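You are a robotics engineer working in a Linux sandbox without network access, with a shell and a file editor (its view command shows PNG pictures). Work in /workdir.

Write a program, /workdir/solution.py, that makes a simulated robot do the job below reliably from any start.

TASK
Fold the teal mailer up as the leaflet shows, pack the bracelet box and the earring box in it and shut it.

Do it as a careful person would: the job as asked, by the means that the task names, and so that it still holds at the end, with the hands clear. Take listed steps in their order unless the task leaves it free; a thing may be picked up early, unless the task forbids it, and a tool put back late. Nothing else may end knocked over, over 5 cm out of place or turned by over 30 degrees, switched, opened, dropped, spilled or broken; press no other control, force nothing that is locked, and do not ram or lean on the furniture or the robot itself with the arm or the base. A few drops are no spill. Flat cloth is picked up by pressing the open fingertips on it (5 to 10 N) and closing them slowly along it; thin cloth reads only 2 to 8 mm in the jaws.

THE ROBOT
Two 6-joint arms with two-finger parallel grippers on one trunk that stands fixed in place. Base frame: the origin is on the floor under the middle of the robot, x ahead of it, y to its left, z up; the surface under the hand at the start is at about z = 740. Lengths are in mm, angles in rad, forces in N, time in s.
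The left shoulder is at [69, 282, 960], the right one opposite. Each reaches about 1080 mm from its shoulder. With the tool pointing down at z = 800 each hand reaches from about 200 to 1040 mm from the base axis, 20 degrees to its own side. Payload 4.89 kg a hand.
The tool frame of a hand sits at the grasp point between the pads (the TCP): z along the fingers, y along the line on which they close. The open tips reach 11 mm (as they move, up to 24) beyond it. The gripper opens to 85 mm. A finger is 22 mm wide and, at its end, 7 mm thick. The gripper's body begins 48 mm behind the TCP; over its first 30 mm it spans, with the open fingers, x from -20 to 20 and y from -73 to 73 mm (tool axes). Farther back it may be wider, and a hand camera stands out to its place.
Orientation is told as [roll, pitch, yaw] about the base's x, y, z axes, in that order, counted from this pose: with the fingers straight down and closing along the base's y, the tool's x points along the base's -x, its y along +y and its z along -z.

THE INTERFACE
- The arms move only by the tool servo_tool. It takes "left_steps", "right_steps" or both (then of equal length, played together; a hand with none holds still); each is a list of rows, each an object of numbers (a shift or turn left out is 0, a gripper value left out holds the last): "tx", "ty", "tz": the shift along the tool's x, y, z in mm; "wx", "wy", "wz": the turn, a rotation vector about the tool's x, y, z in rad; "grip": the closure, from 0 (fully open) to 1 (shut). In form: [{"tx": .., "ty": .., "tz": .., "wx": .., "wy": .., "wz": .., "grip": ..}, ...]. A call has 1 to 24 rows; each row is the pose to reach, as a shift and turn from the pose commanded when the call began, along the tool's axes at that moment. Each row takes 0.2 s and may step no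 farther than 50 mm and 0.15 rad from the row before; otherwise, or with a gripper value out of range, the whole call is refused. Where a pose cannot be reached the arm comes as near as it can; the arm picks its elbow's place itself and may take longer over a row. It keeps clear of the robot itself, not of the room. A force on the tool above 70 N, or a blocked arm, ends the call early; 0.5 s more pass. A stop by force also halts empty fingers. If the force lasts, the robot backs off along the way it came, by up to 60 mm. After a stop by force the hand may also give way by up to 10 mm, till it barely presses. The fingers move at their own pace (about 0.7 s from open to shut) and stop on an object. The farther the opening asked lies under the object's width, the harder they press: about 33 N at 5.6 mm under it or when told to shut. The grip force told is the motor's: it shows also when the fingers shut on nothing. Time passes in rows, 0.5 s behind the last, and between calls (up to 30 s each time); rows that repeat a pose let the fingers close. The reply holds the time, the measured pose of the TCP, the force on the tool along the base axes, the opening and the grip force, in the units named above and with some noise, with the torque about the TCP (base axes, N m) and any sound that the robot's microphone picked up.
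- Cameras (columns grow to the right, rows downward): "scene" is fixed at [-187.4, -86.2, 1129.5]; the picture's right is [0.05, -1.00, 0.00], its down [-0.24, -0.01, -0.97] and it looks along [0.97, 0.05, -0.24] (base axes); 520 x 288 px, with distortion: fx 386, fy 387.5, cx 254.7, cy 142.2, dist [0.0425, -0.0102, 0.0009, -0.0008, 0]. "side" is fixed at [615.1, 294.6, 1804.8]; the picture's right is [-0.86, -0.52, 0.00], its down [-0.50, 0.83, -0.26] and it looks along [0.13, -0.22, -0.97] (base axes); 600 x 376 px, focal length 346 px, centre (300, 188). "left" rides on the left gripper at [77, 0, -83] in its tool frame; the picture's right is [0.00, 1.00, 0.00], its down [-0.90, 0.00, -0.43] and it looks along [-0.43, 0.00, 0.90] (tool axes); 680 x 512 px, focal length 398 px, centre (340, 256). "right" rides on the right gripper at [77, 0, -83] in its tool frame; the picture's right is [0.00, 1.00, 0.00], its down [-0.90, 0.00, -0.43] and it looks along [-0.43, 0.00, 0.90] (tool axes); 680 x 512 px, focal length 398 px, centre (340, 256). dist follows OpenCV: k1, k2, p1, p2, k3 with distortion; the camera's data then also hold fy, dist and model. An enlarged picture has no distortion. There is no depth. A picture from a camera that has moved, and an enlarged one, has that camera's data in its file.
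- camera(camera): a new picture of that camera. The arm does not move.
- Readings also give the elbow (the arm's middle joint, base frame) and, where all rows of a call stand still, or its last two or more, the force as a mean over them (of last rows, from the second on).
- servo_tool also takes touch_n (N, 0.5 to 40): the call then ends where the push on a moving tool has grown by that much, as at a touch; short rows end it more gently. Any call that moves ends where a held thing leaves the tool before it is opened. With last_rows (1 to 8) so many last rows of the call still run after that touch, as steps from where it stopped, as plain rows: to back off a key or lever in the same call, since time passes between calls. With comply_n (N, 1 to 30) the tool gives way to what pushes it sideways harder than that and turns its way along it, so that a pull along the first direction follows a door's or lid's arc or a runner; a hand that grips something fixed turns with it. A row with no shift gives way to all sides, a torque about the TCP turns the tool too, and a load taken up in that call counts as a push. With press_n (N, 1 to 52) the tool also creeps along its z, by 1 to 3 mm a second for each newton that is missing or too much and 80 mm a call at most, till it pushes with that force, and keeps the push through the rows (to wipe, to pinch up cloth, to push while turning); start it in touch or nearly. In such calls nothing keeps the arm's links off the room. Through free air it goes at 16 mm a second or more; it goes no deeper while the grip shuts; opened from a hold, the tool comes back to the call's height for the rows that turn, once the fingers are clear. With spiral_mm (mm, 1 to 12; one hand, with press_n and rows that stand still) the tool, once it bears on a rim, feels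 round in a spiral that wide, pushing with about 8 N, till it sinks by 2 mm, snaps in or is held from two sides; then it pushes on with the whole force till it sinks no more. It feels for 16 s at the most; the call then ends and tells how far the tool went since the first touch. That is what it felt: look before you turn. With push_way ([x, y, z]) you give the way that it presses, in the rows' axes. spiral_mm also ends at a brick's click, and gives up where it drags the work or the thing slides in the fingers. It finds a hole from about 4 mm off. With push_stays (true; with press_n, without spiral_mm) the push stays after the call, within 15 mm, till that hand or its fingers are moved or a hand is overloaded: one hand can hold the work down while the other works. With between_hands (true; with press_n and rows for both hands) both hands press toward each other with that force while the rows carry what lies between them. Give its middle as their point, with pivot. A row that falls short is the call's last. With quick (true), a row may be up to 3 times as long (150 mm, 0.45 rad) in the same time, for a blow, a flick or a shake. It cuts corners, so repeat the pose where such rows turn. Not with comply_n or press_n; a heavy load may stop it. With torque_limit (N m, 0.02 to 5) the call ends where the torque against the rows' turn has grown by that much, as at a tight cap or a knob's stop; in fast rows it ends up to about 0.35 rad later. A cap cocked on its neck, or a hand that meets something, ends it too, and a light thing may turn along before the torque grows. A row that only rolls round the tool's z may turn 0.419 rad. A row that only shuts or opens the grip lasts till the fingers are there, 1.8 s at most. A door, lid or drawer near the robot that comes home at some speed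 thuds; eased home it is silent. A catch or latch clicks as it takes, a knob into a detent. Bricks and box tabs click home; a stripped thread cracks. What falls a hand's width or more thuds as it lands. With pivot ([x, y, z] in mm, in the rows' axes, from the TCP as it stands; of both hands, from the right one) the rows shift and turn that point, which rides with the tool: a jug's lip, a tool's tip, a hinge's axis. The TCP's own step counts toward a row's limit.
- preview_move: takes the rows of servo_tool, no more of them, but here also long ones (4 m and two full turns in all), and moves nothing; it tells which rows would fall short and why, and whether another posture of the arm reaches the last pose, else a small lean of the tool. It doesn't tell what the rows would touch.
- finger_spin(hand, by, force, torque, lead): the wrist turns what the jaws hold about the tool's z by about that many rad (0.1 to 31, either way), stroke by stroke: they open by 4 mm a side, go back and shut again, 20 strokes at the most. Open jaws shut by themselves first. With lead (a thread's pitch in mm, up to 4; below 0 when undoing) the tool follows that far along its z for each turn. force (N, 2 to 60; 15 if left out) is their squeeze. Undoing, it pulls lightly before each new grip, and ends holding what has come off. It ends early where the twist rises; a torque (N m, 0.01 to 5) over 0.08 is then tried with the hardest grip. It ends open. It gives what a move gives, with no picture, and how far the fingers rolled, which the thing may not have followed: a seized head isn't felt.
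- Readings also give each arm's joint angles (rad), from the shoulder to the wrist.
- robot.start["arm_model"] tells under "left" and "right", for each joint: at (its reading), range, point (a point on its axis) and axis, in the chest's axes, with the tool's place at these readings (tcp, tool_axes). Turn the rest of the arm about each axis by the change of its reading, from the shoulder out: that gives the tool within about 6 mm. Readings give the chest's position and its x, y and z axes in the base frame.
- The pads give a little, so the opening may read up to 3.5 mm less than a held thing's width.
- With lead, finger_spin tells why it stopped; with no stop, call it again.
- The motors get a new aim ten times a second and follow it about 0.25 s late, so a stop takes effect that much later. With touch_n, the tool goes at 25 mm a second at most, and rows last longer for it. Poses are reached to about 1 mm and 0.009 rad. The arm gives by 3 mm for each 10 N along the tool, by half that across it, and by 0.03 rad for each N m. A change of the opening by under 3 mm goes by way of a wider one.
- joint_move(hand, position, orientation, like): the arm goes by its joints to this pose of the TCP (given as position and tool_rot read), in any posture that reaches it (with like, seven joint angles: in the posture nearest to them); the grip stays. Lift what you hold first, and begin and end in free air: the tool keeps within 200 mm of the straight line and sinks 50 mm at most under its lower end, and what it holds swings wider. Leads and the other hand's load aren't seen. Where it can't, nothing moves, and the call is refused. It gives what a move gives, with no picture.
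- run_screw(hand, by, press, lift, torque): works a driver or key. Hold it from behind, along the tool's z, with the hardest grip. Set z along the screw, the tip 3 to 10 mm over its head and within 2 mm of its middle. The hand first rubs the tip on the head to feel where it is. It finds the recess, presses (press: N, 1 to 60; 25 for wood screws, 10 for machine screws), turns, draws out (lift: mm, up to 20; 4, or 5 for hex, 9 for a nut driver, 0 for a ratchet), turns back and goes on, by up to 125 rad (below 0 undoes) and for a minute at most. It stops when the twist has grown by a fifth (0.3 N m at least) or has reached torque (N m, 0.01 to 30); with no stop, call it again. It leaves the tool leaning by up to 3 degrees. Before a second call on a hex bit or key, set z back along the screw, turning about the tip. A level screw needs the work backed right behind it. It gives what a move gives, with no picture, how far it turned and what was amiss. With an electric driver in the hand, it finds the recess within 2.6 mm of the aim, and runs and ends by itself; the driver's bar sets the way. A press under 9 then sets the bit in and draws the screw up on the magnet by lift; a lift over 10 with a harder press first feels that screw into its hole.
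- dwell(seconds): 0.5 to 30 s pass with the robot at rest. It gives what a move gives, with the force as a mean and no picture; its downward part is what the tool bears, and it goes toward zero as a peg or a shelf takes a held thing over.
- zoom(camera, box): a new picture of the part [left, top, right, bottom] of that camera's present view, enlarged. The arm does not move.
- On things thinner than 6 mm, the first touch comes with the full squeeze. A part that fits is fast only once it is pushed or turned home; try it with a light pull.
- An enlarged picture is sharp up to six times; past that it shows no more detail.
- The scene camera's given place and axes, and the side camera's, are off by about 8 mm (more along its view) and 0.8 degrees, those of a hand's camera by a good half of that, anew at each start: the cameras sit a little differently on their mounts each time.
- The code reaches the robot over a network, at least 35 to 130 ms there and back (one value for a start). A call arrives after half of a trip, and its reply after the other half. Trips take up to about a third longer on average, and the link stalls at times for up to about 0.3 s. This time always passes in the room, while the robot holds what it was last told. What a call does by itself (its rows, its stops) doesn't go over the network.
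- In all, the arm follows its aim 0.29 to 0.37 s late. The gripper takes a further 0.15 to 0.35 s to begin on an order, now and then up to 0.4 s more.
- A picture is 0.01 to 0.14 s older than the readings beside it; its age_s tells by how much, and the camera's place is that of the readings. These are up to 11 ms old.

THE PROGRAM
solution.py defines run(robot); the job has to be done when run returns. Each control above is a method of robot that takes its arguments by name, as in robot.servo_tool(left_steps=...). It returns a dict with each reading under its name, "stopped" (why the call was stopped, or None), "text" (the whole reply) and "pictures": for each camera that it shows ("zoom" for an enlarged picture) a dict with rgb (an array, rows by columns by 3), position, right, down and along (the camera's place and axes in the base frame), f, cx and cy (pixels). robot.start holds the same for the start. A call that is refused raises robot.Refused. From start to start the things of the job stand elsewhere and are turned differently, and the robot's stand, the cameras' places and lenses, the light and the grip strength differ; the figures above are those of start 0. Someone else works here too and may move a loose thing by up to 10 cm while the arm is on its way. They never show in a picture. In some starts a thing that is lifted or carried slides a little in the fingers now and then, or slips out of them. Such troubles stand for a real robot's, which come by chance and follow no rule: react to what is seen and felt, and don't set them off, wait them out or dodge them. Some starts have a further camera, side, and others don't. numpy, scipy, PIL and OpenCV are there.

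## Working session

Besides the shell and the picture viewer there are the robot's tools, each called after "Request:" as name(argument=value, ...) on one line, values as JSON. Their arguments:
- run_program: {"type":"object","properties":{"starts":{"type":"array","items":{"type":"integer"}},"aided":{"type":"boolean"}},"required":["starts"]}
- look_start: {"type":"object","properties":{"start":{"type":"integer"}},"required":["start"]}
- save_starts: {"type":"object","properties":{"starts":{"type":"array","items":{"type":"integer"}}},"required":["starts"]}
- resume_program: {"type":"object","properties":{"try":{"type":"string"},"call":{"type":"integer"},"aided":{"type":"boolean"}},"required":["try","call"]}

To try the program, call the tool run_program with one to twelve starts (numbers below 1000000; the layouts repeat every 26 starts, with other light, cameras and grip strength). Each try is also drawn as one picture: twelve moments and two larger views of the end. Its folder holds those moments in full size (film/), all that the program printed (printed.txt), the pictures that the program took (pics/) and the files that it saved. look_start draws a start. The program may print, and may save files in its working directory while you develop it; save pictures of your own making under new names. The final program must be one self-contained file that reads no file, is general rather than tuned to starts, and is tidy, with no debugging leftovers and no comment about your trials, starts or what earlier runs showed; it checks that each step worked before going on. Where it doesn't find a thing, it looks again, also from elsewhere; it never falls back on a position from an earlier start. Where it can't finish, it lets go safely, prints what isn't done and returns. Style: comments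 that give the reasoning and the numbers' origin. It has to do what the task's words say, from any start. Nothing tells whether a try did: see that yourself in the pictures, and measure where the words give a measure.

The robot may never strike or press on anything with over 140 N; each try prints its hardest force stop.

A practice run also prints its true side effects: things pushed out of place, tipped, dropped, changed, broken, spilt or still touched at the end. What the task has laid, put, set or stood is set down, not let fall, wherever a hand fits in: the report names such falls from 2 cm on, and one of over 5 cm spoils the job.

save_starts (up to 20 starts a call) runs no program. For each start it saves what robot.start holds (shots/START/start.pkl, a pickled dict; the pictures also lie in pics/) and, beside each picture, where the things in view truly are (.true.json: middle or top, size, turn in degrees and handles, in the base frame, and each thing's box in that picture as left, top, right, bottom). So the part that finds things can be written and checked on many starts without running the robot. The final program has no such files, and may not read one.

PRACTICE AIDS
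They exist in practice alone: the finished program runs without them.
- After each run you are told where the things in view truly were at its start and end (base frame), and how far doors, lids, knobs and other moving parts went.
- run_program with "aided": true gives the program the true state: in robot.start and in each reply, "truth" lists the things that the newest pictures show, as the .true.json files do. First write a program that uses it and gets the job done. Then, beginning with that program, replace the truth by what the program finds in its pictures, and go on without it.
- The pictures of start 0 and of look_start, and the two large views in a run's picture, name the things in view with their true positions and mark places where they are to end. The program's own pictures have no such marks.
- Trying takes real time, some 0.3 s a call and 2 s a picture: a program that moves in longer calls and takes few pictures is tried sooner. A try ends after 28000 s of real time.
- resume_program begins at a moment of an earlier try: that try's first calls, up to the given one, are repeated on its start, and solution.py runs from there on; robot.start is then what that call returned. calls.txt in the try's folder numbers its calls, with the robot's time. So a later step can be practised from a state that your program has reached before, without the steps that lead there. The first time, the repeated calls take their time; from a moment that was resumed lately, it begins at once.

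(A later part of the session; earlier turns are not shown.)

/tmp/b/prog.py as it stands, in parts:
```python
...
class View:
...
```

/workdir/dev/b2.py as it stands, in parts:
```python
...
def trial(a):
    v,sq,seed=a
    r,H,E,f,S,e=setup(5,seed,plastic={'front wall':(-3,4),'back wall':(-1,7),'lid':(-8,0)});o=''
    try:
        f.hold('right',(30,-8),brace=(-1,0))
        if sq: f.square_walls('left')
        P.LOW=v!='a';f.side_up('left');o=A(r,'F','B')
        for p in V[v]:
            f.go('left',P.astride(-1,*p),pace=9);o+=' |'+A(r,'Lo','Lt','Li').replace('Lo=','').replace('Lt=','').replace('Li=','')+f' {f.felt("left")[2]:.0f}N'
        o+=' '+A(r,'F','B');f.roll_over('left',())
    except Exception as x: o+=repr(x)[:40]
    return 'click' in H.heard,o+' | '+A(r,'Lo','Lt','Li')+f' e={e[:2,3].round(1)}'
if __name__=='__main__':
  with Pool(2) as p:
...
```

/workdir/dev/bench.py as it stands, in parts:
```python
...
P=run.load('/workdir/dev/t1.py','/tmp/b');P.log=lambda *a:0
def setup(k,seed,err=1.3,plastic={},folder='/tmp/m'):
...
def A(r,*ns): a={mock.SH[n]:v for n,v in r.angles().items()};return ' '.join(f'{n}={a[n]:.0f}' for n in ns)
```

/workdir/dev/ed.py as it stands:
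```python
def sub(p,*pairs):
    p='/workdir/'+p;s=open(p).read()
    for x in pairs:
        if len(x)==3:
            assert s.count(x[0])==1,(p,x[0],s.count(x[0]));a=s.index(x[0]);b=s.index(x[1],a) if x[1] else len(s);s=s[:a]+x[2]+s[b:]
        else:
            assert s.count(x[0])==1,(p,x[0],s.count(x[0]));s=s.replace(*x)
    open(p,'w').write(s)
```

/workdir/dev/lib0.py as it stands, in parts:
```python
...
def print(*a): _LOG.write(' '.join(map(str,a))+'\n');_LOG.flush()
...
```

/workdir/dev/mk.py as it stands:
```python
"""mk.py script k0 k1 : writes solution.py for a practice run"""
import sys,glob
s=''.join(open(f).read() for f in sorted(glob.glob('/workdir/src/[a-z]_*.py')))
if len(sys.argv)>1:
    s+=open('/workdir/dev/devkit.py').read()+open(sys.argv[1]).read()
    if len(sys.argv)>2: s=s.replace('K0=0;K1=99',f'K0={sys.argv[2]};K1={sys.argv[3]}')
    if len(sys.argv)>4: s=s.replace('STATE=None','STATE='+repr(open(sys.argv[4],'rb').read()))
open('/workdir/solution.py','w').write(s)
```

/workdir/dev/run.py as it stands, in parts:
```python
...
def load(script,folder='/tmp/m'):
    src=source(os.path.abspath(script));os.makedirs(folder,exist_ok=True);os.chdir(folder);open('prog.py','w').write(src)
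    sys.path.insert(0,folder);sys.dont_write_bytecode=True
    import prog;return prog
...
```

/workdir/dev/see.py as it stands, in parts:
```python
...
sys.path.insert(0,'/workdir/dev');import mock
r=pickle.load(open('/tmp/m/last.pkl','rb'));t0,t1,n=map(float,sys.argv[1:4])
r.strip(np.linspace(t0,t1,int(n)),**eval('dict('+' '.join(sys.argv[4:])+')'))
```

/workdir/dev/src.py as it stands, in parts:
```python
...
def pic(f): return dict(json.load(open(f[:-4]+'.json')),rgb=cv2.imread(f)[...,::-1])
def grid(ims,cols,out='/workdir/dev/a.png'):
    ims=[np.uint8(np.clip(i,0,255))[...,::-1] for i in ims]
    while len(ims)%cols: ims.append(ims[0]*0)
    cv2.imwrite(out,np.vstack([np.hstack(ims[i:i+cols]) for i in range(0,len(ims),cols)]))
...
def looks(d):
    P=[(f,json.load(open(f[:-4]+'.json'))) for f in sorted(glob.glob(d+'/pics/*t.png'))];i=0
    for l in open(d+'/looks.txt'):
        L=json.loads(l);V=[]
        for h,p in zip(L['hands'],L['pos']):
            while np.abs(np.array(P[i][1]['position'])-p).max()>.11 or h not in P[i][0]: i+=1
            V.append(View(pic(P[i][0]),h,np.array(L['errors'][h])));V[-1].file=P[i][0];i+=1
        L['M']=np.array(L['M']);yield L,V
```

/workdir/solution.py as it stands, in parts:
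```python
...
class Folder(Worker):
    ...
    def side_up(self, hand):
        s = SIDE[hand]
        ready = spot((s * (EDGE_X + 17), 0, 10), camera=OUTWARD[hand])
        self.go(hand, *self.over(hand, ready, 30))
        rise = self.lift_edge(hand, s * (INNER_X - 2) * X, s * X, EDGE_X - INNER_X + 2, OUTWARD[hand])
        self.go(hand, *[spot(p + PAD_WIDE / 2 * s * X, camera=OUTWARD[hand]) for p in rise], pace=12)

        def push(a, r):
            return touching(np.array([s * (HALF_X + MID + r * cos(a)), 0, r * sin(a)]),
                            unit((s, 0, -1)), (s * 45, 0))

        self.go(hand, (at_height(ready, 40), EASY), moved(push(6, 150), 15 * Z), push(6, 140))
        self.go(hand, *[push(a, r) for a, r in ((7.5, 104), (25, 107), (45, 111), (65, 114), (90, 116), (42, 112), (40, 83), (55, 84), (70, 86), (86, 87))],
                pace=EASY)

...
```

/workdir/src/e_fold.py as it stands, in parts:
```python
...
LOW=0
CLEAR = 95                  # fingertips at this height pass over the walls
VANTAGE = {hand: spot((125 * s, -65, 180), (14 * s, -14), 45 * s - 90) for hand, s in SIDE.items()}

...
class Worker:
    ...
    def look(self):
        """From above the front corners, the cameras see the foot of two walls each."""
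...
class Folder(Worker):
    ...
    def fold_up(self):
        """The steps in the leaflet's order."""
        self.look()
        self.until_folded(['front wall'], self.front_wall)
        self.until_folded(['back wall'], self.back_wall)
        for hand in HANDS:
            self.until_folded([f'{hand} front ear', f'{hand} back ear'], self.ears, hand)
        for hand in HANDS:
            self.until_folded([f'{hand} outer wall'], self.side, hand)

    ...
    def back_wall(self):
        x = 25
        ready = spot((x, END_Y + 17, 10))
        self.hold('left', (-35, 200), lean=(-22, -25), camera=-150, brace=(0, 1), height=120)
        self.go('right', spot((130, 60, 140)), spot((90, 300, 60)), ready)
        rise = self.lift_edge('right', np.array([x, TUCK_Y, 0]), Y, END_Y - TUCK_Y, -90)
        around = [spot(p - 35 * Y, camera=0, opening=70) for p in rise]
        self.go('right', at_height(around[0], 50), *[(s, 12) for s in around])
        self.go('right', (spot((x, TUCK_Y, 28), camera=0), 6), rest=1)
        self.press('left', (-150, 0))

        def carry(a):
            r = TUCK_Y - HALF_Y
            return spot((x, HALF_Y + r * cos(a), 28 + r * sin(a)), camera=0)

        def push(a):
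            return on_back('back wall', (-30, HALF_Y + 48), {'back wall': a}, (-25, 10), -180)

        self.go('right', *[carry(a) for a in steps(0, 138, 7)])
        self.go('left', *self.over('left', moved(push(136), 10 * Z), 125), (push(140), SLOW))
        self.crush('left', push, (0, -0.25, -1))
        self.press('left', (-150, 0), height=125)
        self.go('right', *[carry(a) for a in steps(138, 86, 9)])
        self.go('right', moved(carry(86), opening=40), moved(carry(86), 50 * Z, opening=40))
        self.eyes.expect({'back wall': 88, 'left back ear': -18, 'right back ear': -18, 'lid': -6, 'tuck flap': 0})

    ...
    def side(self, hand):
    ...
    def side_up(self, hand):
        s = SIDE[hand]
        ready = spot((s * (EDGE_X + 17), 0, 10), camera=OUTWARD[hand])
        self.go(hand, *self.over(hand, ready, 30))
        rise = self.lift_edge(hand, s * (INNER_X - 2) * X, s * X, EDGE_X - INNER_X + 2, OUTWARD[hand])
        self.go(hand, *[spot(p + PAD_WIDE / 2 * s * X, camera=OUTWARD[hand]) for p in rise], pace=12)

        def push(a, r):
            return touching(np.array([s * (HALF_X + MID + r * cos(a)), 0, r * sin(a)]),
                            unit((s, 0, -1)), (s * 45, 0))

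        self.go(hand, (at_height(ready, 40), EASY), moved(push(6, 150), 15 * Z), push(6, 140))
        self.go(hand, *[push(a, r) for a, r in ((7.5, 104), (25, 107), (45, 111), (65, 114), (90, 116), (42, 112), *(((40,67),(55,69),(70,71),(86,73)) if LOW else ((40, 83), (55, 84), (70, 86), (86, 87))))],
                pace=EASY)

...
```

```bash
cd /workdir/dev && python - <<'E'
from ed import sub
sub('src/e_fold.py',("(42, 112), *(((40,67),(55,69),(70,71),(86,73)) if LOW else ((40, 83), (55, 84), (70, 86), (86, 87))))]","(42, 112), (40, 83), (55, 84), (70, 86), (86, 87))]"),("LOW=0\nCLEAR = 95","CLEAR = 95"))
import json,glob
for d in sorted(glob.glob('/workdir/runs/02[34]*')):
    o=''
    for l in open(d+'/looks.txt'):
        L=json.loads(l)
        if len(L['hands'])==2 and 'left back ear' in L['got']: o+=' '.join(f"{L['got'][n]:.0f}/{L['true'].get(n,999):.0f}" for n in('front wall','back wall','lid'))+' | '
    print(d[-11:],o)
E
cat > b1.py <<'E'
from bench import *
def trial(seed):
    r,H,E,f,S,e=setup(5,seed,plastic={'front wall':(-3,4),'back wall':(-1,7),'lid':(-8,0)});o=''
    try:
        a=P.astride;P.astride=lambda s,x,z,l,o:a(s,x,z,l,o) if o!=6 else a(s,80,20,0,24)
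        f.side('left');f.look();o=A(r,'F','B','Lo','Lt','Li');P.astride=a;r.peak=0
        if 'click' not in H.heard: f.side('left')
    except Exception as x: o+=repr(x)[:60]
    if seed==0: pickle.dump(r,open('/tmp/m/last.pkl','wb'));o+=f' t={r.d.time:.0f}'
    return 'click' in H.heard,o+' | '+A(r,'F','B','Lo','Lt','Li')+f' e={e[:2,3].round(1)}'
if __name__=='__main__':
  with Pool(2) as p:
    for k,x in enumerate(p.map(trial,range(int(sys.argv[1])))): print(k,*x)
E
time python b1.py 4; cd ..;  python dev/mk.py dev/t1.py 0 99
```

```text
023_start14 85/85 89/90 -8/-10 | 78/77 88/89 -8/-10 | 74/86 81/83 1/-2 | 75/86 83/80 1/3 | 80/88 89/90 5/3 | 84/88 89/90 4/3 | 
/023_start2 88/88 87/87 -2/-2 | 84/83 79/79 -1/-2 | 
023_start25 85/85 89/90 -8/-10 | 79/79 88/89 -7/-9 | 79/86 82/83 -1/-3 | 79/86 81/80 5/6 | 82/88 89/89 7/6 | 85/88 90/89 6/6 | 
/023_start9 85/85 89/90 -8/-9 | 79/79 87/88 -8/-9 | 79/86 81/83 -6/-8 | 79/86 85/80 -4/-6 | 73/88 90/89 -1/-0 | 74/88 90/89 -1/-0 | 
024_start11 86/86 90/91 -9/-11 | 80/79 82/82 -12/-11 | 80/81 82/80 -15/-11 | 86/87 84/83 -2/-1 | 
/024_start2 88/88 87/87 -3/-0 | 
024_start25 85/85 89/90 -7/-8 | 78/78 81/80 -7/-8 | 78/80 80/79 -11/-8 | 86/86 89/90 3/2 | 
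0 True F=88 B=85 Lo=51 Lt=57 Li=35 t=249 | F=89 B=86 Lo=90 Lt=81 Li=100 e=[0.5 0.6]
1 True F=87 B=91 Lo=51 Lt=56 Li=36 | F=88 B=91 Lo=90 Lt=80 Li=101 e=[-1.4  1.2]
2 True F=86 B=87 Lo=51 Lt=57 Li=34 | F=86 B=87 Lo=90 Lt=80 Li=100 e=[1.3 3.1]
3 True F=84 B=85 Lo=51 Lt=54 Li=38 | F=84 B=86 Lo=90 Lt=80 Li=101 e=[-1.   0.3]
real	0m31.034s
user	1m1.142s
sys	0m0.112s
```

```bash
cd /workdir; python dev/mk.py dev/t1.py 0 99; grep -c "LOW=0" solution.py; python -c "import ast;ast.parse(open('solution.py').read())"
```

```text
0
```

Request:
run_program(starts=[2,9,11,14,25], aided=true)

```text
start 2: the program ran to its end; ended at 232 s after 112 calls; force stops 1, the hardest at 70 N; side effects: mailer is still touched; mailer left side is still touched; mailer left inner is still touched; picture: runs/027_start2/film.png
truly, at the start (base frame, mm): teal mailer middle [526.0, 384.0, 741.0], turned -137.0 degrees; bracelet box middle [536.0, 639.0, 753.0], turned -4.0 degrees; teal mailer inside top [529.0, 381.0, 743.0], turned -137.0 degrees; earring box middle [426.0, 647.0, 753.0], turned -94.0 degrees; teal mailer right lid wing middle [571.0, 173.0, 741.0], turned to 0.0 degrees (shut 90.0, open 0.0); wooden order tray middle [496.0, 642.0, 744.0], turned -94.0 degrees; teal mailer right back ear middle [498.0, 234.0, 741.0], turned to 0.0 degrees (shut 90.0, open 0.0); teal mailer tuck flap middle [711.0, 184.0, 741.0], turned to -0.0 degrees (shut 90.0, open 0.0); teal mailer lid middle [651.0, 249.0, 741.0], turned to 0.0 degrees (shut 90.0, open 0.0); purple cloth middle [727.0, -174.0, 740.0], its own corners [[599.0, -43.0, 741.0], [594.0, -292.0, 741.0], [847.0, -299.0, 741.0], [851.0, -50.0, 742.0]], 100% lying open; teal mailer right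 inner wall middle [380.0, 249.0, 741.0], turned to 0.0 degrees (shut 90.0, open 0.0); teal mailer right wall top middle [405.0, 273.0, 741.0], turned to 0.0 degrees (shut 90.0, open 0.0); teal mailer back wall middle [589.0, 316.0, 741.0], turned to -0.0 degrees (shut 90.0, open 0.0); teal mailer right outer wall middle [431.0, 296.0, 741.0], turned to 0.0 degrees (shut 90.0, open 0.0); teal mailer left front ear middle [554.0, 535.0, 741.0], turned to -0.0 degrees (shut 90.0, open 0.0); teal mailer front wall middle [463.0, 452.0, 741.0], turned to 0.0 degrees (shut 90.0, open 0.0)
truly, at the end (base frame, mm): teal mailer middle [417.0, 263.0, 741.0], turned -97.0 degrees; bracelet box middle [536.0, 639.0, 753.0], turned -4.0 degrees; teal mailer inside top [421.0, 262.0, 743.0], turned -97.0 degrees; earring box middle [426.0, 647.0, 753.0], turned -94.0 degrees; teal mailer left inner wall middle [426.0, 346.0, 775.0], turned to 72.8 degrees (shut 90.0, open 0.0); teal mailer left outer wall middle [428.0, 361.0, 773.0], turned to 89.0 degrees (shut 90.0, open 0.0); teal mailer left wall top middle [428.0, 358.0, 804.0], turned to 90.8 degrees (shut 90.0, open 0.0); teal mailer left front ear middle [393.0, 361.0, 772.0], turned to 89.5 degrees (shut 90.0, open 0.0); teal mailer left back ear middle [462.0, 353.0, 772.0], turned to 89.5 degrees (shut 90.0, open 0.0); teal mailer right front ear middle [371.0, 172.0, 772.0], turned to 88.2 degrees (shut 90.0, open 0.0); teal mailer front wall middle [355.0, 270.0, 773.0], turned to 88.5 degrees (shut 90.0, open 0.0); teal mailer right back ear middle [440.0, 164.0, 772.0], turned to 88.6 degrees (shut 90.0, open 0.0); teal mailer back wall middle [479.0, 256.0, 773.0], turned to 88.3 degrees (shut 90.0, open 0.0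); teal mailer right outer wall middle [402.0, 134.0, 742.0], turned to 0.8 degrees (shut 90.0, open 0.0); teal mailer left lid wing middle [503.0, 364.0, 864.0], turned to -0.2 degrees (shut 90.0, open 0.0); teal mailer right wall top middle [398.0, 99.0, 742.0], turned to -0.1 degrees (shut 90.0, open 0.0)
truly, parts that move: teal mailer right lid wing turns from 90 (shut) to 0 (open) degrees: 0 at the start, 0 to 0.1 on the way, 0.1 at the end; teal mailer right back ear turns from 90 (shut) to 0 (open) degrees: 0 at the start, -52.6 to 158.4 on the way, 88.6 at the end; teal mailer tuck flap turns from 90 (shut) to 0 (open) degrees: -0 at the start, -49.7 to 89.4 on the way, -0.3 at the end; teal mailer lid turns from 90 (shut) to 0 (open) degrees: 0 at the start, -24.6 to 5.9 on the way, -8.4 at the end; teal mailer right inner wall turns from 90 (shut) to 0 (open) degrees: 0 at the start, 0 to 0 on the way, -0 at the end; teal mailer right wall top turns from 90 (shut) to 0 (open) degrees: 0 at the start, -0.1 to 0 on the way, -0.1 at the end; teal mailer back wall turns from 90 (shut) to 0 (open) degrees: -0 at the start, -0.1 to 154.9 on the way, 88.3 at the end; teal mailer right outer wall turns from 90 (shut) to 0 (open) degrees: 0 at the start, 0 to 0.9 on the way, 0.8 at the end

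start 9: the program ran to its end; ended at 450 s after 208 calls; force stops 0; side effects: mailer right side is still touched; mailer right roll is still touched; picture: runs/027_start9/film.png
truly, at the start (base frame, mm): teal mailer middle [687.0, -166.0, 741.0], turned 152.0 degrees; bracelet box middle [925.0, 92.0, 753.0], turned -158.0 degrees; teal mailer inside top [686.0, -169.0, 743.0], turned 152.0 degrees; earring box middle [1027.0, 132.0, 753.0], turned 112.0 degrees; teal mailer left lid wing middle [697.0, -381.0, 741.0], turned to 0.0 degrees (shut 90.0, open 0.0); teal mailer lid middle [600.0, -328.0, 741.0], turned to 0.0 degrees (shut 90.0, open 0.0); teal mailer tuck flap middle [558.0, -405.0, 741.0], turned to -0.0 degrees (shut 90.0, open 0.0); teal mailer left back ear middle [752.0, -305.0, 741.0], turned to 0.0 degrees (shut 90.0, open 0.0); teal mailer back wall middle [643.0, -248.0, 741.0], turned to -0.0 degrees (shut 90.0, open 0.0); teal mailer right lid wing middle [502.0, -277.0, 741.0], turned to 0.0 degrees (shut 90.0, open 0.0); teal mailer left outer wall middle [802.0, -227.0, 741.0], turned to 0.0 degrees (shut 90.0, open 0.0); teal mailer right back ear middle [536.0, -188.0, 741.0], turned to 0.0 degrees (shut 90.0, open 0.0); teal mailer left wall top middle [833.0, -244.0, 741.0], turned to 0.0 degrees (shut 90.0, open 0.0); teal mailer left inner wall middle [863.0, -260.0, 741.0], turned to 0.0 degrees (shut 90.0, open 0.0); purple cloth middle [532.0, -636.0, 740.0], its own corners [[534.0, -453.0, 741.0], [355.0, -627.0, 741.0], [529.0, -810.0, 741.0], [708.0, -637.0, 742.0]], 100% lying open; mailer leaflet middle [1009.0, -447.0, 873.0], turned -129.0 degrees
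truly, at the end (base frame, mm): teal mailer middle [608.0, -205.0, 742.0], turned -90.0 degrees; bracelet box middle [642.0, -208.0, 753.0], turned -91.0 degrees; teal mailer inside top [612.0, -205.0, 743.0], turned -90.0 degrees; earring box middle [1027.0, 132.0, 753.0], turned 112.0 degrees; teal mailer right wall top middle [607.0, -299.0, 805.0], turned to 81.1 degrees (shut 90.0, open 0.0); teal mailer right outer wall middle [607.0, -303.0, 773.0], turned to 90.4 degrees (shut 90.0, open 0.0); teal mailer right inner wall middle [608.0, -296.0, 774.0], turned to 98.1 degrees (shut 90.0, open 0.0); teal mailer right front ear middle [572.0, -299.0, 773.0], turned to 90.0 degrees (shut 90.0, open 0.0); teal mailer right back ear middle [643.0, -300.0, 773.0], turned to 90.0 degrees (shut 90.0, open 0.0); teal mailer right lid wing middle [679.0, -316.0, 865.0], turned to 0.1 degrees (shut 90.0, open 0.0); wooden order tray middle [962.0, 107.0, 744.0], turned 112.0 degrees; teal mailer front wall middle [545.0, -204.0, 773.0], turned to 87.0 degrees (shut 90.0, open 0.0); teal mailer back wall middle [671.0, -205.0, 773.0], turned to 87.9 degrees (shut 90.0, open 0.0); teal mailer lid middle [679.0, -206.0, 864.0], turned to -4.9 degrees (shut 90.0, open 0.0); teal mailer tuck flap middle [690.0, -206.0, 951.0], turned to -0.8 degrees (shut 90.0, open 0.0); teal mailer left wall top middle [609.0, -110.0, 806.0], turned to 80.0 degrees (shut 90.0, open 0.0)
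truly, parts that move: teal mailer left lid wing turns from 90 (shut) to 0 (open) degrees: 0 at the start, 0 to 0.6 on the way, 0.5 at the end; teal mailer lid turns from 90 (shut) to 0 (open) degrees: 0 at the start, -20.5 to 7.9 on the way, -4.9 at the end; teal mailer tuck flap turns from 90 (shut) to 0 (open) degrees: -0 at the start, -52.2 to 90.1 on the way, -0.8 at the end; teal mailer left back ear turns from 90 (shut) to 0 (open) degrees: 0 at the start, -47.5 to 157.5 on the way, 89.5 at the end; teal mailer back wall turns from 90 (shut) to 0 (open) degrees: -0 at the start, -0.1 to 153.6 on the way, 87.9 at the end; teal mailer right lid wing turns from 90 (shut) to 0 (open) degrees: 0 at the start, 0 to 0.1 on the way, 0.1 at the end; teal mailer left outer wall turns from 90 (shut) to 0 (open) degrees: 0 at the start, -0.5 to 90.3 on the way, 89.6 at the end; teal mailer right back ear turns from 90 (shut) to 0 (open) degrees: 0 at the start, -47.5 to 158.4 on the way, 90 at the end

start 11: the program ran to its end; ended at 348 s after 182 calls; force stops 0; side effects: mailer right side is still touched; mailer right roll is still touched; picture: runs/027_start11/film.png
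truly, at the start (base frame, mm): teal mailer middle [645.0, -206.0, 741.0], turned -88.0 degrees; bracelet box middle [1041.0, -106.0, 753.0], turned -57.0 degrees; teal mailer inside top [649.0, -205.0, 743.0], turned -88.0 degrees; earring box middle [981.0, -14.0, 753.0], turned -147.0 degrees; teal mailer left inner wall middle [639.0, -7.0, 741.0], turned to 0.0 degrees (shut 90.0, open 0.0); teal mailer left wall top middle [640.0, -41.0, 741.0], turned to 0.0 degrees (shut 90.0, open 0.0); teal mailer right front ear middle [557.0, -331.0, 741.0], turned to -0.0 degrees (shut 90.0, open 0.0); teal mailer left front ear middle [550.0, -86.0, 741.0], turned to -0.0 degrees (shut 90.0, open 0.0); teal mailer left outer wall middle [641.0, -76.0, 741.0], turned to 0.0 degrees (shut 90.0, open 0.0); teal mailer right outer wall middle [649.0, -335.0, 741.0], turned to 0.0 degrees (shut 90.0, open 0.0); teal mailer right wall top middle [650.0, -370.0, 741.0], turned to 0.0 degrees (shut 90.0, open 0.0); teal mailer right inner wall middle [652.0, -405.0, 741.0], turned to 0.0 degrees (shut 90.0, open 0.0); teal mailer front wall middle [553.0, -208.0, 741.0], turned to 0.0 degrees (shut 90.0, open 0.0); teal mailer left back ear middle [733.0, -80.0, 741.0], turned to 0.0 degrees (shut 90.0, open 0.0); teal mailer right back ear middle [741.0, -325.0, 741.0], turned to 0.0 degrees (shut 90.0, open 0.0); teal mailer back wall middle [738.0, -203.0, 741.0], turned to -0.0 degrees (shut 90.0, open 0.0)
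truly, at the end (base frame, mm): teal mailer middle [623.0, -193.0, 742.0], turned -89.0 degrees; bracelet box middle [866.0, 68.0, 749.0], turned -56.0 degrees; teal mailer inside top [627.0, -193.0, 744.0], turned -89.0 degrees; earring box middle [981.0, -14.0, 753.0], turned -147.0 degrees; teal mailer right wall top middle [624.0, -288.0, 805.0], turned to 80.9 degrees (shut 90.0, open 0.0); teal mailer right outer wall middle [625.0, -291.0, 773.0], turned to 90.4 degrees (shut 90.0, open 0.0); teal mailer right inner wall middle [624.0, -284.0, 774.0], turned to 98.4 degrees (shut 90.0, open 0.0); teal mailer right front ear middle [589.0, -289.0, 773.0], turned to 90.0 degrees (shut 90.0, open 0.0); teal mailer right back ear middle [658.0, -288.0, 771.0], turned to 90.0 degrees (shut 90.0, open 0.0); teal mailer right lid wing middle [695.0, -303.0, 864.0], turned to 0.1 degrees (shut 90.0, open 0.0); teal mailer front wall middle [559.0, -195.0, 773.0], turned to 86.5 degrees (shut 90.0, open 0.0); teal mailer back wall middle [684.0, -192.0, 774.0], turned to 90.9 degrees (shut 90.0, open 0.0); teal mailer lid middle [693.0, -193.0, 864.0], turned to -10.5 degrees (shut 90.0, open 0.0); teal mailer tuck flap middle [709.0, -193.0, 951.0], turned to -1.6 degrees (shut 90.0, open 0.0); teal mailer left wall top middle [621.0, -98.0, 807.0], turned to 79.6 degrees (shut 90.0, open 0.0); teal mailer left inner wall middle [621.0, -102.0, 776.0], turned to 99.6 degrees (shut 90.0, open 0.0)
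truly, parts that move: teal mailer left inner wall turns from 90 (shut) to 0 (open) degrees: 0 at the start, 0 to 108.9 on the way, 99.6 at the end; teal mailer left wall top turns from 90 (shut) to 0 (open) degrees: 0 at the start, 0 to 97.8 on the way, 79.6 at the end; teal mailer right front ear turns from 90 (shut) to 0 (open) degrees: -0 at the start, -30.5 to 159.3 on the way, 90 at the end; teal mailer left front ear turns from 90 (shut) to 0 (open) degrees: -0 at the start, -30.5 to 158.3 on the way, 89.5 at the end; teal mailer left outer wall turns from 90 (shut) to 0 (open) degrees: 0 at the start, -0.8 to 90.3 on the way, 89.6 at the end; teal mailer right outer wall turns from 90 (shut) to 0 (open) degrees: 0 at the start, -0.1 to 90.4 on the way, 90.4 at the end; teal mailer right wall top turns from 90 (shut) to 0 (open) degrees: 0 at the start, -0.1 to 97.8 on the way, 80.9 at the end; teal mailer right inner wall turns from 90 (shut) to 0 (open) degrees: 0 at the start, -0.1 to 109.3 on the way, 98.4 at the end

start 14: the program ran to its end; ended at 27 s after 18 calls; force stops 1, the hardest at 70 N; side effects: mailer right back ear is still touched; picture: runs/027_start14/film.png
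truly, at the start (base frame, mm): teal mailer middle [602.0, -134.0, 741.0], turned 163.0 degrees; bracelet box middle [928.0, 93.0, 753.0], turned -81.0 degrees; teal mailer inside top [601.0, -138.0, 743.0], turned 163.0 degrees; earring box middle [910.0, 201.0, 753.0], turned -171.0 degrees; teal mailer lid middle [547.0, -310.0, 742.0], turned to 0.3 degrees (shut 90.0, open 0.0); teal mailer left lid wing middle [653.0, -344.0, 742.0], turned to -0.0 degrees (shut 90.0, open 0.0); teal mailer tuck flap middle [522.0, -394.0, 742.0], turned to 0.0 degrees (shut 90.0, open 0.0); teal mailer back wall middle [574.0, -223.0, 742.0], turned to 0.0 degrees (shut 90.0, open 0.0); teal mailer left back ear middle [692.0, -258.0, 742.0], turned to -0.0 degrees (shut 90.0, open 0.0); teal mailer right lid wing middle [442.0, -279.0, 742.0], turned to -0.0 degrees (shut 90.0, open 0.0); teal mailer right back ear middle [458.0, -186.0, 742.0], turned to -0.0 degrees (shut 90.0, open 0.0); teal mailer left outer wall middle [726.0, -173.0, 741.0], turned to -0.0 degrees (shut 90.0, open 0.0); teal mailer left wall top middle [760.0, -183.0, 741.0], turned to 0.0 degrees (shut 90.0, open 0.0); teal mailer right front ear middle [512.0, -10.0, 742.0], turned to -0.0 degrees (shut 90.0, open 0.0); teal mailer right outer wall middle [478.0, -96.0, 741.0], turned to -0.0 degrees (shut 90.0, open 0.0); teal mailer left inner wall middle [792.0, -193.0, 741.0], turned to 0.0 degrees (shut 90.0, open 0.0)
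truly, at the end (base frame, mm): teal mailer middle [599.0, -89.0, 741.0], turned -155.0 degrees; bracelet box middle [928.0, 93.0, 753.0], turned -81.0 degrees; teal mailer inside top [601.0, -93.0, 743.0], turned -155.0 degrees; earring box middle [910.0, 201.0, 753.0], turned -171.0 degrees; teal mailer right back ear middle [527.0, -224.0, 741.0], turned to 0.0 degrees (shut 90.0, open 0.0); teal mailer left front ear middle [670.0, 46.0, 741.0], turned to 0.0 degrees (shut 90.0, open 0.0); teal mailer right wall top middle [450.0, -160.0, 742.0], turned to 0.1 degrees (shut 90.0, open 0.0); teal mailer left wall top middle [748.0, -19.0, 741.0], turned to 0.0 degrees (shut 90.0, open 0.0); teal mailer right outer wall middle [481.0, -145.0, 741.0], turned to -0.0 degrees (shut 90.0, open 0.0); teal mailer right inner wall middle [419.0, -174.0, 742.0], turned to 0.0 degrees (shut 90.0, open 0.0); teal mailer left inner wall middle [779.0, -4.0, 741.0], turned to 0.0 degrees (shut 90.0, open 0.0); teal mailer left outer wall middle [716.0, -34.0, 741.0], turned to 0.0 degrees (shut 90.0, open 0.0); teal mailer right lid wing middle [578.0, -304.0, 742.0], turned to 0.0 degrees (shut 90.0, open 0.0); teal mailer back wall middle [639.0, -174.0, 741.0], turned to 0.0 degrees (shut 90.0, open 0.0); teal mailer right front ear middle [449.0, -58.0, 742.0], turned to 0.0 degrees (shut 90.0, open 0.0); teal mailer front wall middle [559.0, -5.0, 741.0], turned to 0.0 degrees (shut 90.0, open 0.0)
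truly, parts that move: teal mailer lid turns from 90 (shut) to 0 (open) degrees: 0.3 at the start, 0.3 to 0.3 on the way, 0.3 at the end; teal mailer left lid wing turns from 90 (shut) to 0 (open) degrees: -0 at the start, -0 to -0 on the way, -0 at the end; teal mailer tuck flap turns from 90 (shut) to 0 (open) degrees: 0 at the start, 0 to 0 on the way, 0 at the end; teal mailer back wall turns from 90 (shut) to 0 (open) degrees: 0 at the start, 0 to 0 on the way, 0 at the end; teal mailer left back ear turns from 90 (shut) to 0 (open) degrees: -0 at the start, -0 to -0 on the way, -0 at the end; teal mailer right lid wing turns from 90 (shut) to 0 (open) degrees: -0 at the start, -0 to -0 on the way, 0 at the end; teal mailer right back ear turns from 90 (shut) to 0 (open) degrees: -0 at the start, -0 to -0 on the way, 0 at the end; teal mailer left outer wall turns from 90 (shut) to 0 (open) degrees: -0 at the start, -0 to -0 on the way, 0 at the end

start 25: the program ran to its end; ended at 439 s after 211 calls; force stops 0; side effects: mailer right side is still touched; mailer right roll is still touched; picture: runs/027_start25/film.png
truly, at the start (base frame, mm): teal mailer middle [739.0, -59.0, 741.0], turned 116.0 degrees; bracelet box middle [974.0, 284.0, 753.0], turned 95.0 degrees; teal mailer inside top [735.0, -61.0, 743.0], turned 116.0 degrees; earring box middle [983.0, 175.0, 753.0], turned 5.0 degrees; teal mailer left lid wing middle [620.0, -239.0, 741.0], turned to 0.0 degrees (shut 90.0, open 0.0); teal mailer lid middle [573.0, -139.0, 741.0], turned to 0.0 degrees (shut 90.0, open 0.0); teal mailer left back ear middle [709.0, -209.0, 741.0], turned to 0.0 degrees (shut 90.0, open 0.0); teal mailer tuck flap middle [494.0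, -177.0, 741.0], turned to -0.0 degrees (shut 90.0, open 0.0); teal mailer back wall middle [655.0, -99.0, 741.0], turned to -0.0 degrees (shut 90.0, open 0.0); teal mailer left outer wall middle [795.0, -176.0, 741.0], turned to 0.0 degrees (shut 90.0, open 0.0); teal mailer left wall top middle [810.0, -207.0, 741.0], turned to 0.0 degrees (shut 90.0, open 0.0); teal mailer right lid wing middle [524.0, -40.0, 741.0], turned to 0.0 degrees (shut 90.0, open 0.0); teal mailer left inner wall middle [825.0, -238.0, 741.0], turned to 0.0 degrees (shut 90.0, open 0.0); teal mailer right back ear middle [603.0, 12.0, 741.0], turned to 0.0 degrees (shut 90.0, open 0.0); teal mailer left front ear middle [875.0, -129.0, 741.0], turned to -0.0 degrees (shut 90.0, open 0.0); mailer leaflet middle [961.0, -354.0, 873.0], turned -135.0 degrees
truly, at the end (base frame, mm): teal mailer middle [577.0, -64.0, 742.0], turned -91.0 degrees; bracelet box middle [609.0, -67.0, 753.0], turned 89.0 degrees; teal mailer inside top [581.0, -64.0, 743.0], turned -91.0 degrees; earring box middle [983.0, 175.0, 753.0], turned 5.0 degrees; teal mailer right wall top middle [576.0, -159.0, 805.0], turned to 80.5 degrees (shut 90.0, open 0.0); teal mailer right outer wall middle [575.0, -162.0, 773.0], turned to 90.4 degrees (shut 90.0, open 0.0); teal mailer right inner wall middle [576.0, -155.0, 774.0], turned to 98.8 degrees (shut 90.0, open 0.0); teal mailer right front ear middle [540.0, -159.0, 773.0], turned to 90.0 degrees (shut 90.0, open 0.0); teal mailer right back ear middle [611.0, -159.0, 773.0], turned to 90.0 degrees (shut 90.0, open 0.0); teal mailer right lid wing middle [647.0, -175.0, 865.0], turned to 0.1 degrees (shut 90.0, open 0.0); wooden order tray middle [977.0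, 244.0, 744.0], turned 5.0 degrees; teal mailer front wall middle [513.0, -63.0, 773.0], turned to 86.4 degrees (shut 90.0, open 0.0); teal mailer back wall middle [640.0, -65.0, 773.0], turned to 87.1 degrees (shut 90.0, open 0.0); teal mailer lid middle [648.0, -65.0, 864.0], turned to -3.4 degrees (shut 90.0, open 0.0); teal mailer tuck flap middle [658.0, -65.0, 951.0], turned to -0.8 degrees (shut 90.0, open 0.0); teal mailer left wall top middle [578.0, 31.0, 805.0], turned to 80.5 degrees (shut 90.0, open 0.0)
truly, parts that move: teal mailer left lid wing turns from 90 (shut) to 0 (open) degrees: 0 at the start, 0 to 0.7 on the way, 0.6 at the end; teal mailer lid turns from 90 (shut) to 0 (open) degrees: 0 at the start, -18.6 to 6.9 on the way, -3.4 at the end; teal mailer left back ear turns from 90 (shut) to 0 (open) degrees: 0 at the start, -41.2 to 157.4 on the way, 89.5 at the end; teal mailer tuck flap turns from 90 (shut) to 0 (open) degrees: -0 at the start, -51.1 to 89.7 on the way, -0.8 at the end; teal mailer back wall turns from 90 (shut) to 0 (open) degrees: -0 at the start, -0.1 to 151.9 on the way, 87.1 at the end; teal mailer left outer wall turns from 90 (shut) to 0 (open) degrees: 0 at the start, -1.7 to 90.1 on the way, 89.6 at the end; teal mailer left wall top turns from 90 (shut) to 0 (open) degrees: 0 at the start, -0.2 to 98 on the way, 80.5 at the end; teal mailer right lid wing turns from 90 (shut) to 0 (open) degrees: 0 at the start, 0 to 0.1 on the way, 0.1 at the end
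```

```bash
cd /workdir/runs; tail -9 027_start14/log.txt | cut -c1-260; echo; sed -n '/stage 5/,$p' 027_start2/log.txt | cut -c1-260; echo;  sed -n '/stage 7/,$p' 027_start9/log.txt | cut -c1-200 | head -60
```

```text
site [ 0.7 -0.7  0. ] 299.729134365566 [925. 135.] [ 855. -350.]
[11] stand 16.4s/29 L(-170.8,-78.0,109.4) R(170.9,76.7,108.5) | 
   look 0.92 moved 0.6 err(1.4,0.1,-0.2) 
[14] stand 17.8s/33 L(-170.7,-76.7,7.9) R(171.1,77.2,6.4) | 
[15] stand 19.1s/35 L(-170.2,-77.1,-0.3)F(-0,-0,4) R(171.4,76.4,-0.2)F(2,1,8) | 
[16] stand 20.3s/37 L(-164.2,-72.1,-0.1)F(-2,-2,5) R(166.9,71.3,-0.4)F(5,5,10) | 
[17] stand 25.8s/55 L(-163.3,-76.6,-0.2)F(-3,1,5) R(163.2,71.0,-0.2)F(4,-2,6) | teal(604,-93,741,-165,0) 
[18] stand 27.4s/61 L(-165.5,-73.5,-0.2)F(1,-1,2) R(163.3,69.8,-0.2)F(2,-1,4) | teal(599,-89,742,-155,0)  stopped in row 5 (right hand): the force on the tool passed its limit at 70 N (the readings are from after the stop); the commanded pose is now the measur
EXC Failed('a move was stopped (stopped in row 5 (right hand): the force on the tool passed its limit at 70 N (the readings are from after the stop); the commanded pose is now the measured one)') ['s0:1642', 'place:1293', 'stand:1277', 'go:366']

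--- stage 5
[98] hold 195.8s/435 R(28.7,-8.8,6.2)F(1,-1,35) | 
[99] hold 197.0s/437 R(28.7,-8.9,6.2)F(6,0,43) | 
   look 0.94 moved 0.5 err(-0.6,-1.0,0.4) lid=-15/-9
[101] square_walls 202.8s/451 L(-96.8,49.4,68.8) r43N | F=89 
[102] square_walls 205.7s/457 L(-96.7,28.0,84.5) r42N | B=90 
[103] side_up 207.6s/461 L(-246.0,-2.9,10.3)F(0,-1,0) r43N | 
[104] lift_edge 208.8s/465 L(-243.0,-3.4,-0.0) r43N | 
[105] lift_edge 210.6s/469 L(-240.2,-3.5,1.7)F(-15,0,1) r44N | 
[106] lift_edge 212.8s/473 L(-223.9,-3.9,42.0)F(-11,-1,8) r42N | Li=31 Lt=13 
[107] lift_edge 214.1s/476 L(-243.1,-4.2,37.8) r43N | Li=11 Lt=0 
[108] side_up 216.9s/482 L(-202.8,-3.4,40.5)F(-2,-1,1) r43N | Li=54 Lt=13 
[109] side_up 221.1s/492 L(-244.0,-2.3,10.2) r43N | Li=24 Lt=1 
[110] side_up 226.6s/506 L(-111.3,-2.5,82.0)F(-1,0,2) r43N | Li=28 Lt=4 Lo=78 LBe=88 
[111] roll_over 230.6s/514 L(-84.5,-2.6,17.2)w32.3 r43N | Li=56 Lo=89 Lt=98 
[112] roll_over 231.7s/517 L(-87.9,-3.6,16.7)w23.3F(9,-1,4) r4N | Li=72 Lt=92  stopped in row 3 (right hand): the force on the tool passed its limit at 70 N (the readings are from after the stop); the commanded pose is now the measured one
EXC Failed('a move was stopped (stopped in row 3 (right hand): the force on the tool passed its limit at 70 N (the readings are from after the stop); the commanded pose is now the measured one)') ['<lambda>:1643', 'until_folded:931', 'side:1077', 'roll_over:10

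--- stage 7
[149] hold 303.1s/726 R(100.6,-12.4,63.9)F(1,-2,28) | 
[150] hold 304.1s/729 R(100.6,-12.4,63.7)F(-0,-2,44) | 
   look 0.98 moved 3.9 err(1.8,1.1,-1.1) LBe=85/90
[152] travel 308.6s/743 L(-346.9,274.2,170.5)w85.1 r44N | 
   item brac err(0.0,0.0,0.5)
[154] travel 313.3s/759 L(-294.1,310.3,79.9)w62.1 r44N | 
   item brac err(-1.0,0.0,0.5)
[156] pick 315.6s/767 L(-295.8,316.2,11.0)w62.1 r43N | 
[157] pick 317.7s/773 L(-296.9,316.7,11.8)w41.4 r44N | 
[158] carry 322.0s/788 L(-271.3,165.9,7.5)w41.4 r44N | brac(775,67,750,-158,0) 
[159] put 324.1s/793 L(-271.4,166.5,96.5)w51.4 r43N | 
[160] travel 328.4s/804 L(-286.0,138.9,171.0)w85.2 r45N | 
   item brac err(0.0,0.0,0.5)
[162] travel 332.9s/817 L(-271.5,168.4,75.5)w62.5 r44N | 
   item brac err(0.0,1.0,0.5)
[164] pick 335.2s/825 L(-271.7,168.1,4.9)w62.5 r43N | 
[165] pick 337.3s/831 L(-271.8,168.4,6.2)w41.6 r43N | 
[166] carry 342.9s/850 L(0.4,-13.1,81.7)w41.6 r43N | brac(595,-206,825,-92,0) 
[167] carry 345.6s/858 L(2.8,-0.6,9.1)w41.6F(1,1,3) r43N | brac(607,-208,752,-92,0) 
[168] put 347.7s/864 L(3.3,-0.2,94.9)w51.4 r43N | Ri=99 
[169] travel 349.4s/869 L(-69.0,-37.4,171.0)w85.3 r44N | 
   item brac err(-0.9,-0.7,0.5)
--- stage 8
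[171] push_back 354.9s/886 L(1.8,2.4,9.9)w64.5 r43N | brac(642,-209,753,-91,0) 
[172] push_back 356.4s/890 L(2.1,-10.1,95.0)w64.5 r43N | 
--- stage 9
[173] travel 360.1s/901 L(-344.1,272.9,171.6)w85.1 r42N | 
   item earr err(0.0,0.0,-2.5)
[175] travel 365.7s/917 L(-325.7,389.7,78.5)w70.5 r43N | 
   item earr None
[177] travel 370.5s/931 L(-371.6,303.8,170.8)w85.3 r44N | 
   item earr err(-1.0,0.0,-2.5)
[179] travel 375.5s/946 L(-325.9,388.8,78.6)w70.4 r43N | 
   item earr None
[181] travel 380.3s/960 L(-371.5,303.4,171.0)w85.2 r43N | 
   item earr err(0.0,0.0,-2.5)
[183] travel 385.9s/977 L(-326.0,389.5,79.8)w70.2 r43N | 
   item earr None
[185] travel 390.7s/991 L(-370.8,305.7,170.8)w85.1 r43N | 
   item earr err(0.0,0.0,-2.5)
[187] travel 396.5s/1006 L(-325.4,388.7,79.0)w70.3 r43N | 
   item earr None
[189] travel 402.1s/1020 L(-372.1,304.9,170.8)w85.4 r43N | 
   item earr err(0.0,0.0,-2.5)
[191] travel 407.7s/1036 L(-325.9,389.4,79.1)w70.5 r44N | 
   item earr None
[193] travel 412.5s/1047 L(-370.4,305.3,170.7)w85.4 r44N | 
   item earr err(0.0,0.0,-2.5)
[195] travel 418.1s/1060 L(-326.4,389.5,79.6)w70.1 r44N | 
   item earr None
[197] travel 423.6s/1075 L(-370.8,305.0,170.8)w85.3F(-0,0,-2) r43N | 
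   item earr err(0.0,0.0,-2.5)
[199] travel 429.2s/1089 L(-325.4,389.7,79.2)w70.6 r43N | 
   item earr None
[201] travel 434.6s/1102 L(-370.3,304.8,169.3)w85.1 r43N | 
   item earr err(0.0,0.0,-2.5)
[203] travel 440.2s/1117 L(-326.8,389.9,79.0)w70.3 r44N | 
   item earr None
[205] travel 445.0s/1129 L(-370.4,305.1,170.7)w85.3 r43N | 
```

```bash
cd /workdir/runs; sed -n '/stage 7/,$p' 027_start11/log.txt | cut -c1-200 | tail -12; echo;  sed -n '/stage 9/,$p' 027_start25/log.txt | cut -c1-200 | head -6; grep -h "teal(" 027_start2/log.txt | sed 's/L(.*|//;s/R(.*|//' | cut -c1-80 | tail -8; cd ../dev; cat > v6.py <<'E'
from src import *
def items(d):
    P=[(f,json.load(open(f[:-4]+'.json'))) for f in sorted(glob.glob(d+'/pics/*left.png'))];i=0
    for l in open(d+'/items.txt'):
        L=json.loads(l)
        while np.abs(np.array(P[i][1]['position'])-L['pos']).max()>.11: i+=1
        v=View(pic(P[i][0]),'left',np.array(L['err']));v.file=P[i][0];yield L,v
if __name__=='__main__':
    ims=[]
    for d,ks in(('027_start9',(0,1,3,4,5,6)),('027_start25',(1,4,5,6)),('027_start11',(0,1))):
        I=list(items('/workdir/runs/'+d));ims+=[cv2.resize(I[k][1].rgb,None,fx=.6,fy=.6,interpolation=cv2.INTER_AREA) for k in ks]
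    grid(ims,4)
E
python v6.py
```

```text
   item brac err(-0.1,-0.1,0.5)
[173] travel 339.1s/796 L(-256.2,247.5,74.6)w62.5 r45N | 
   item brac None
[175] travel 341.2s/802 L(-274.8,205.2,170.8)w85.0 r45N | 
   item brac err(-0.1,-0.1,0.5)
[177] travel 343.4s/809 L(-254.7,248.3,73.2)w62.1 r44N | 
   item brac None
[179] travel 345.5s/816 L(-275.8,204.6,171.0)w85.4 r44N | 
   item brac err(-0.1,-0.1,0.5)
[181] travel 347.7s/823 L(-256.8,247.2,74.1)w62.4 r43N | 
   item brac None
EXC Failed('the bracelet box could not be put in the mailer') ['<lambda>:1645', 'put:1513']

--- stage 9
[176] travel 348.2s/883 L(-326.9,324.0,170.8)w85.2 r44N | 
   item earr err(-1.0,0.0,5.5)
[178] travel 353.3s/898 L(-235.6,387.9,81.0)w70.5 r44N | 
   item earr None
[180] travel 358.2s/913 L(-262.2,321.0,170.8)w85.1 r45N | 
[17] stand 26.2s/52  teal(501,344,742,-126,0) 
[18] stand 31.7s/71  teal(447,289,742,-103,0) 
[19] stand 35.1s/82  teal(417,264,742,-97,0) 
[52] lift_edge 88.5s/205 l44N  teal(415,264,742,-97,0) 
[60] back_wall 110.7s/259  teal(416,262,741,-97,0) B=136 lid=4 LBe=-2 RBe=-2 
```

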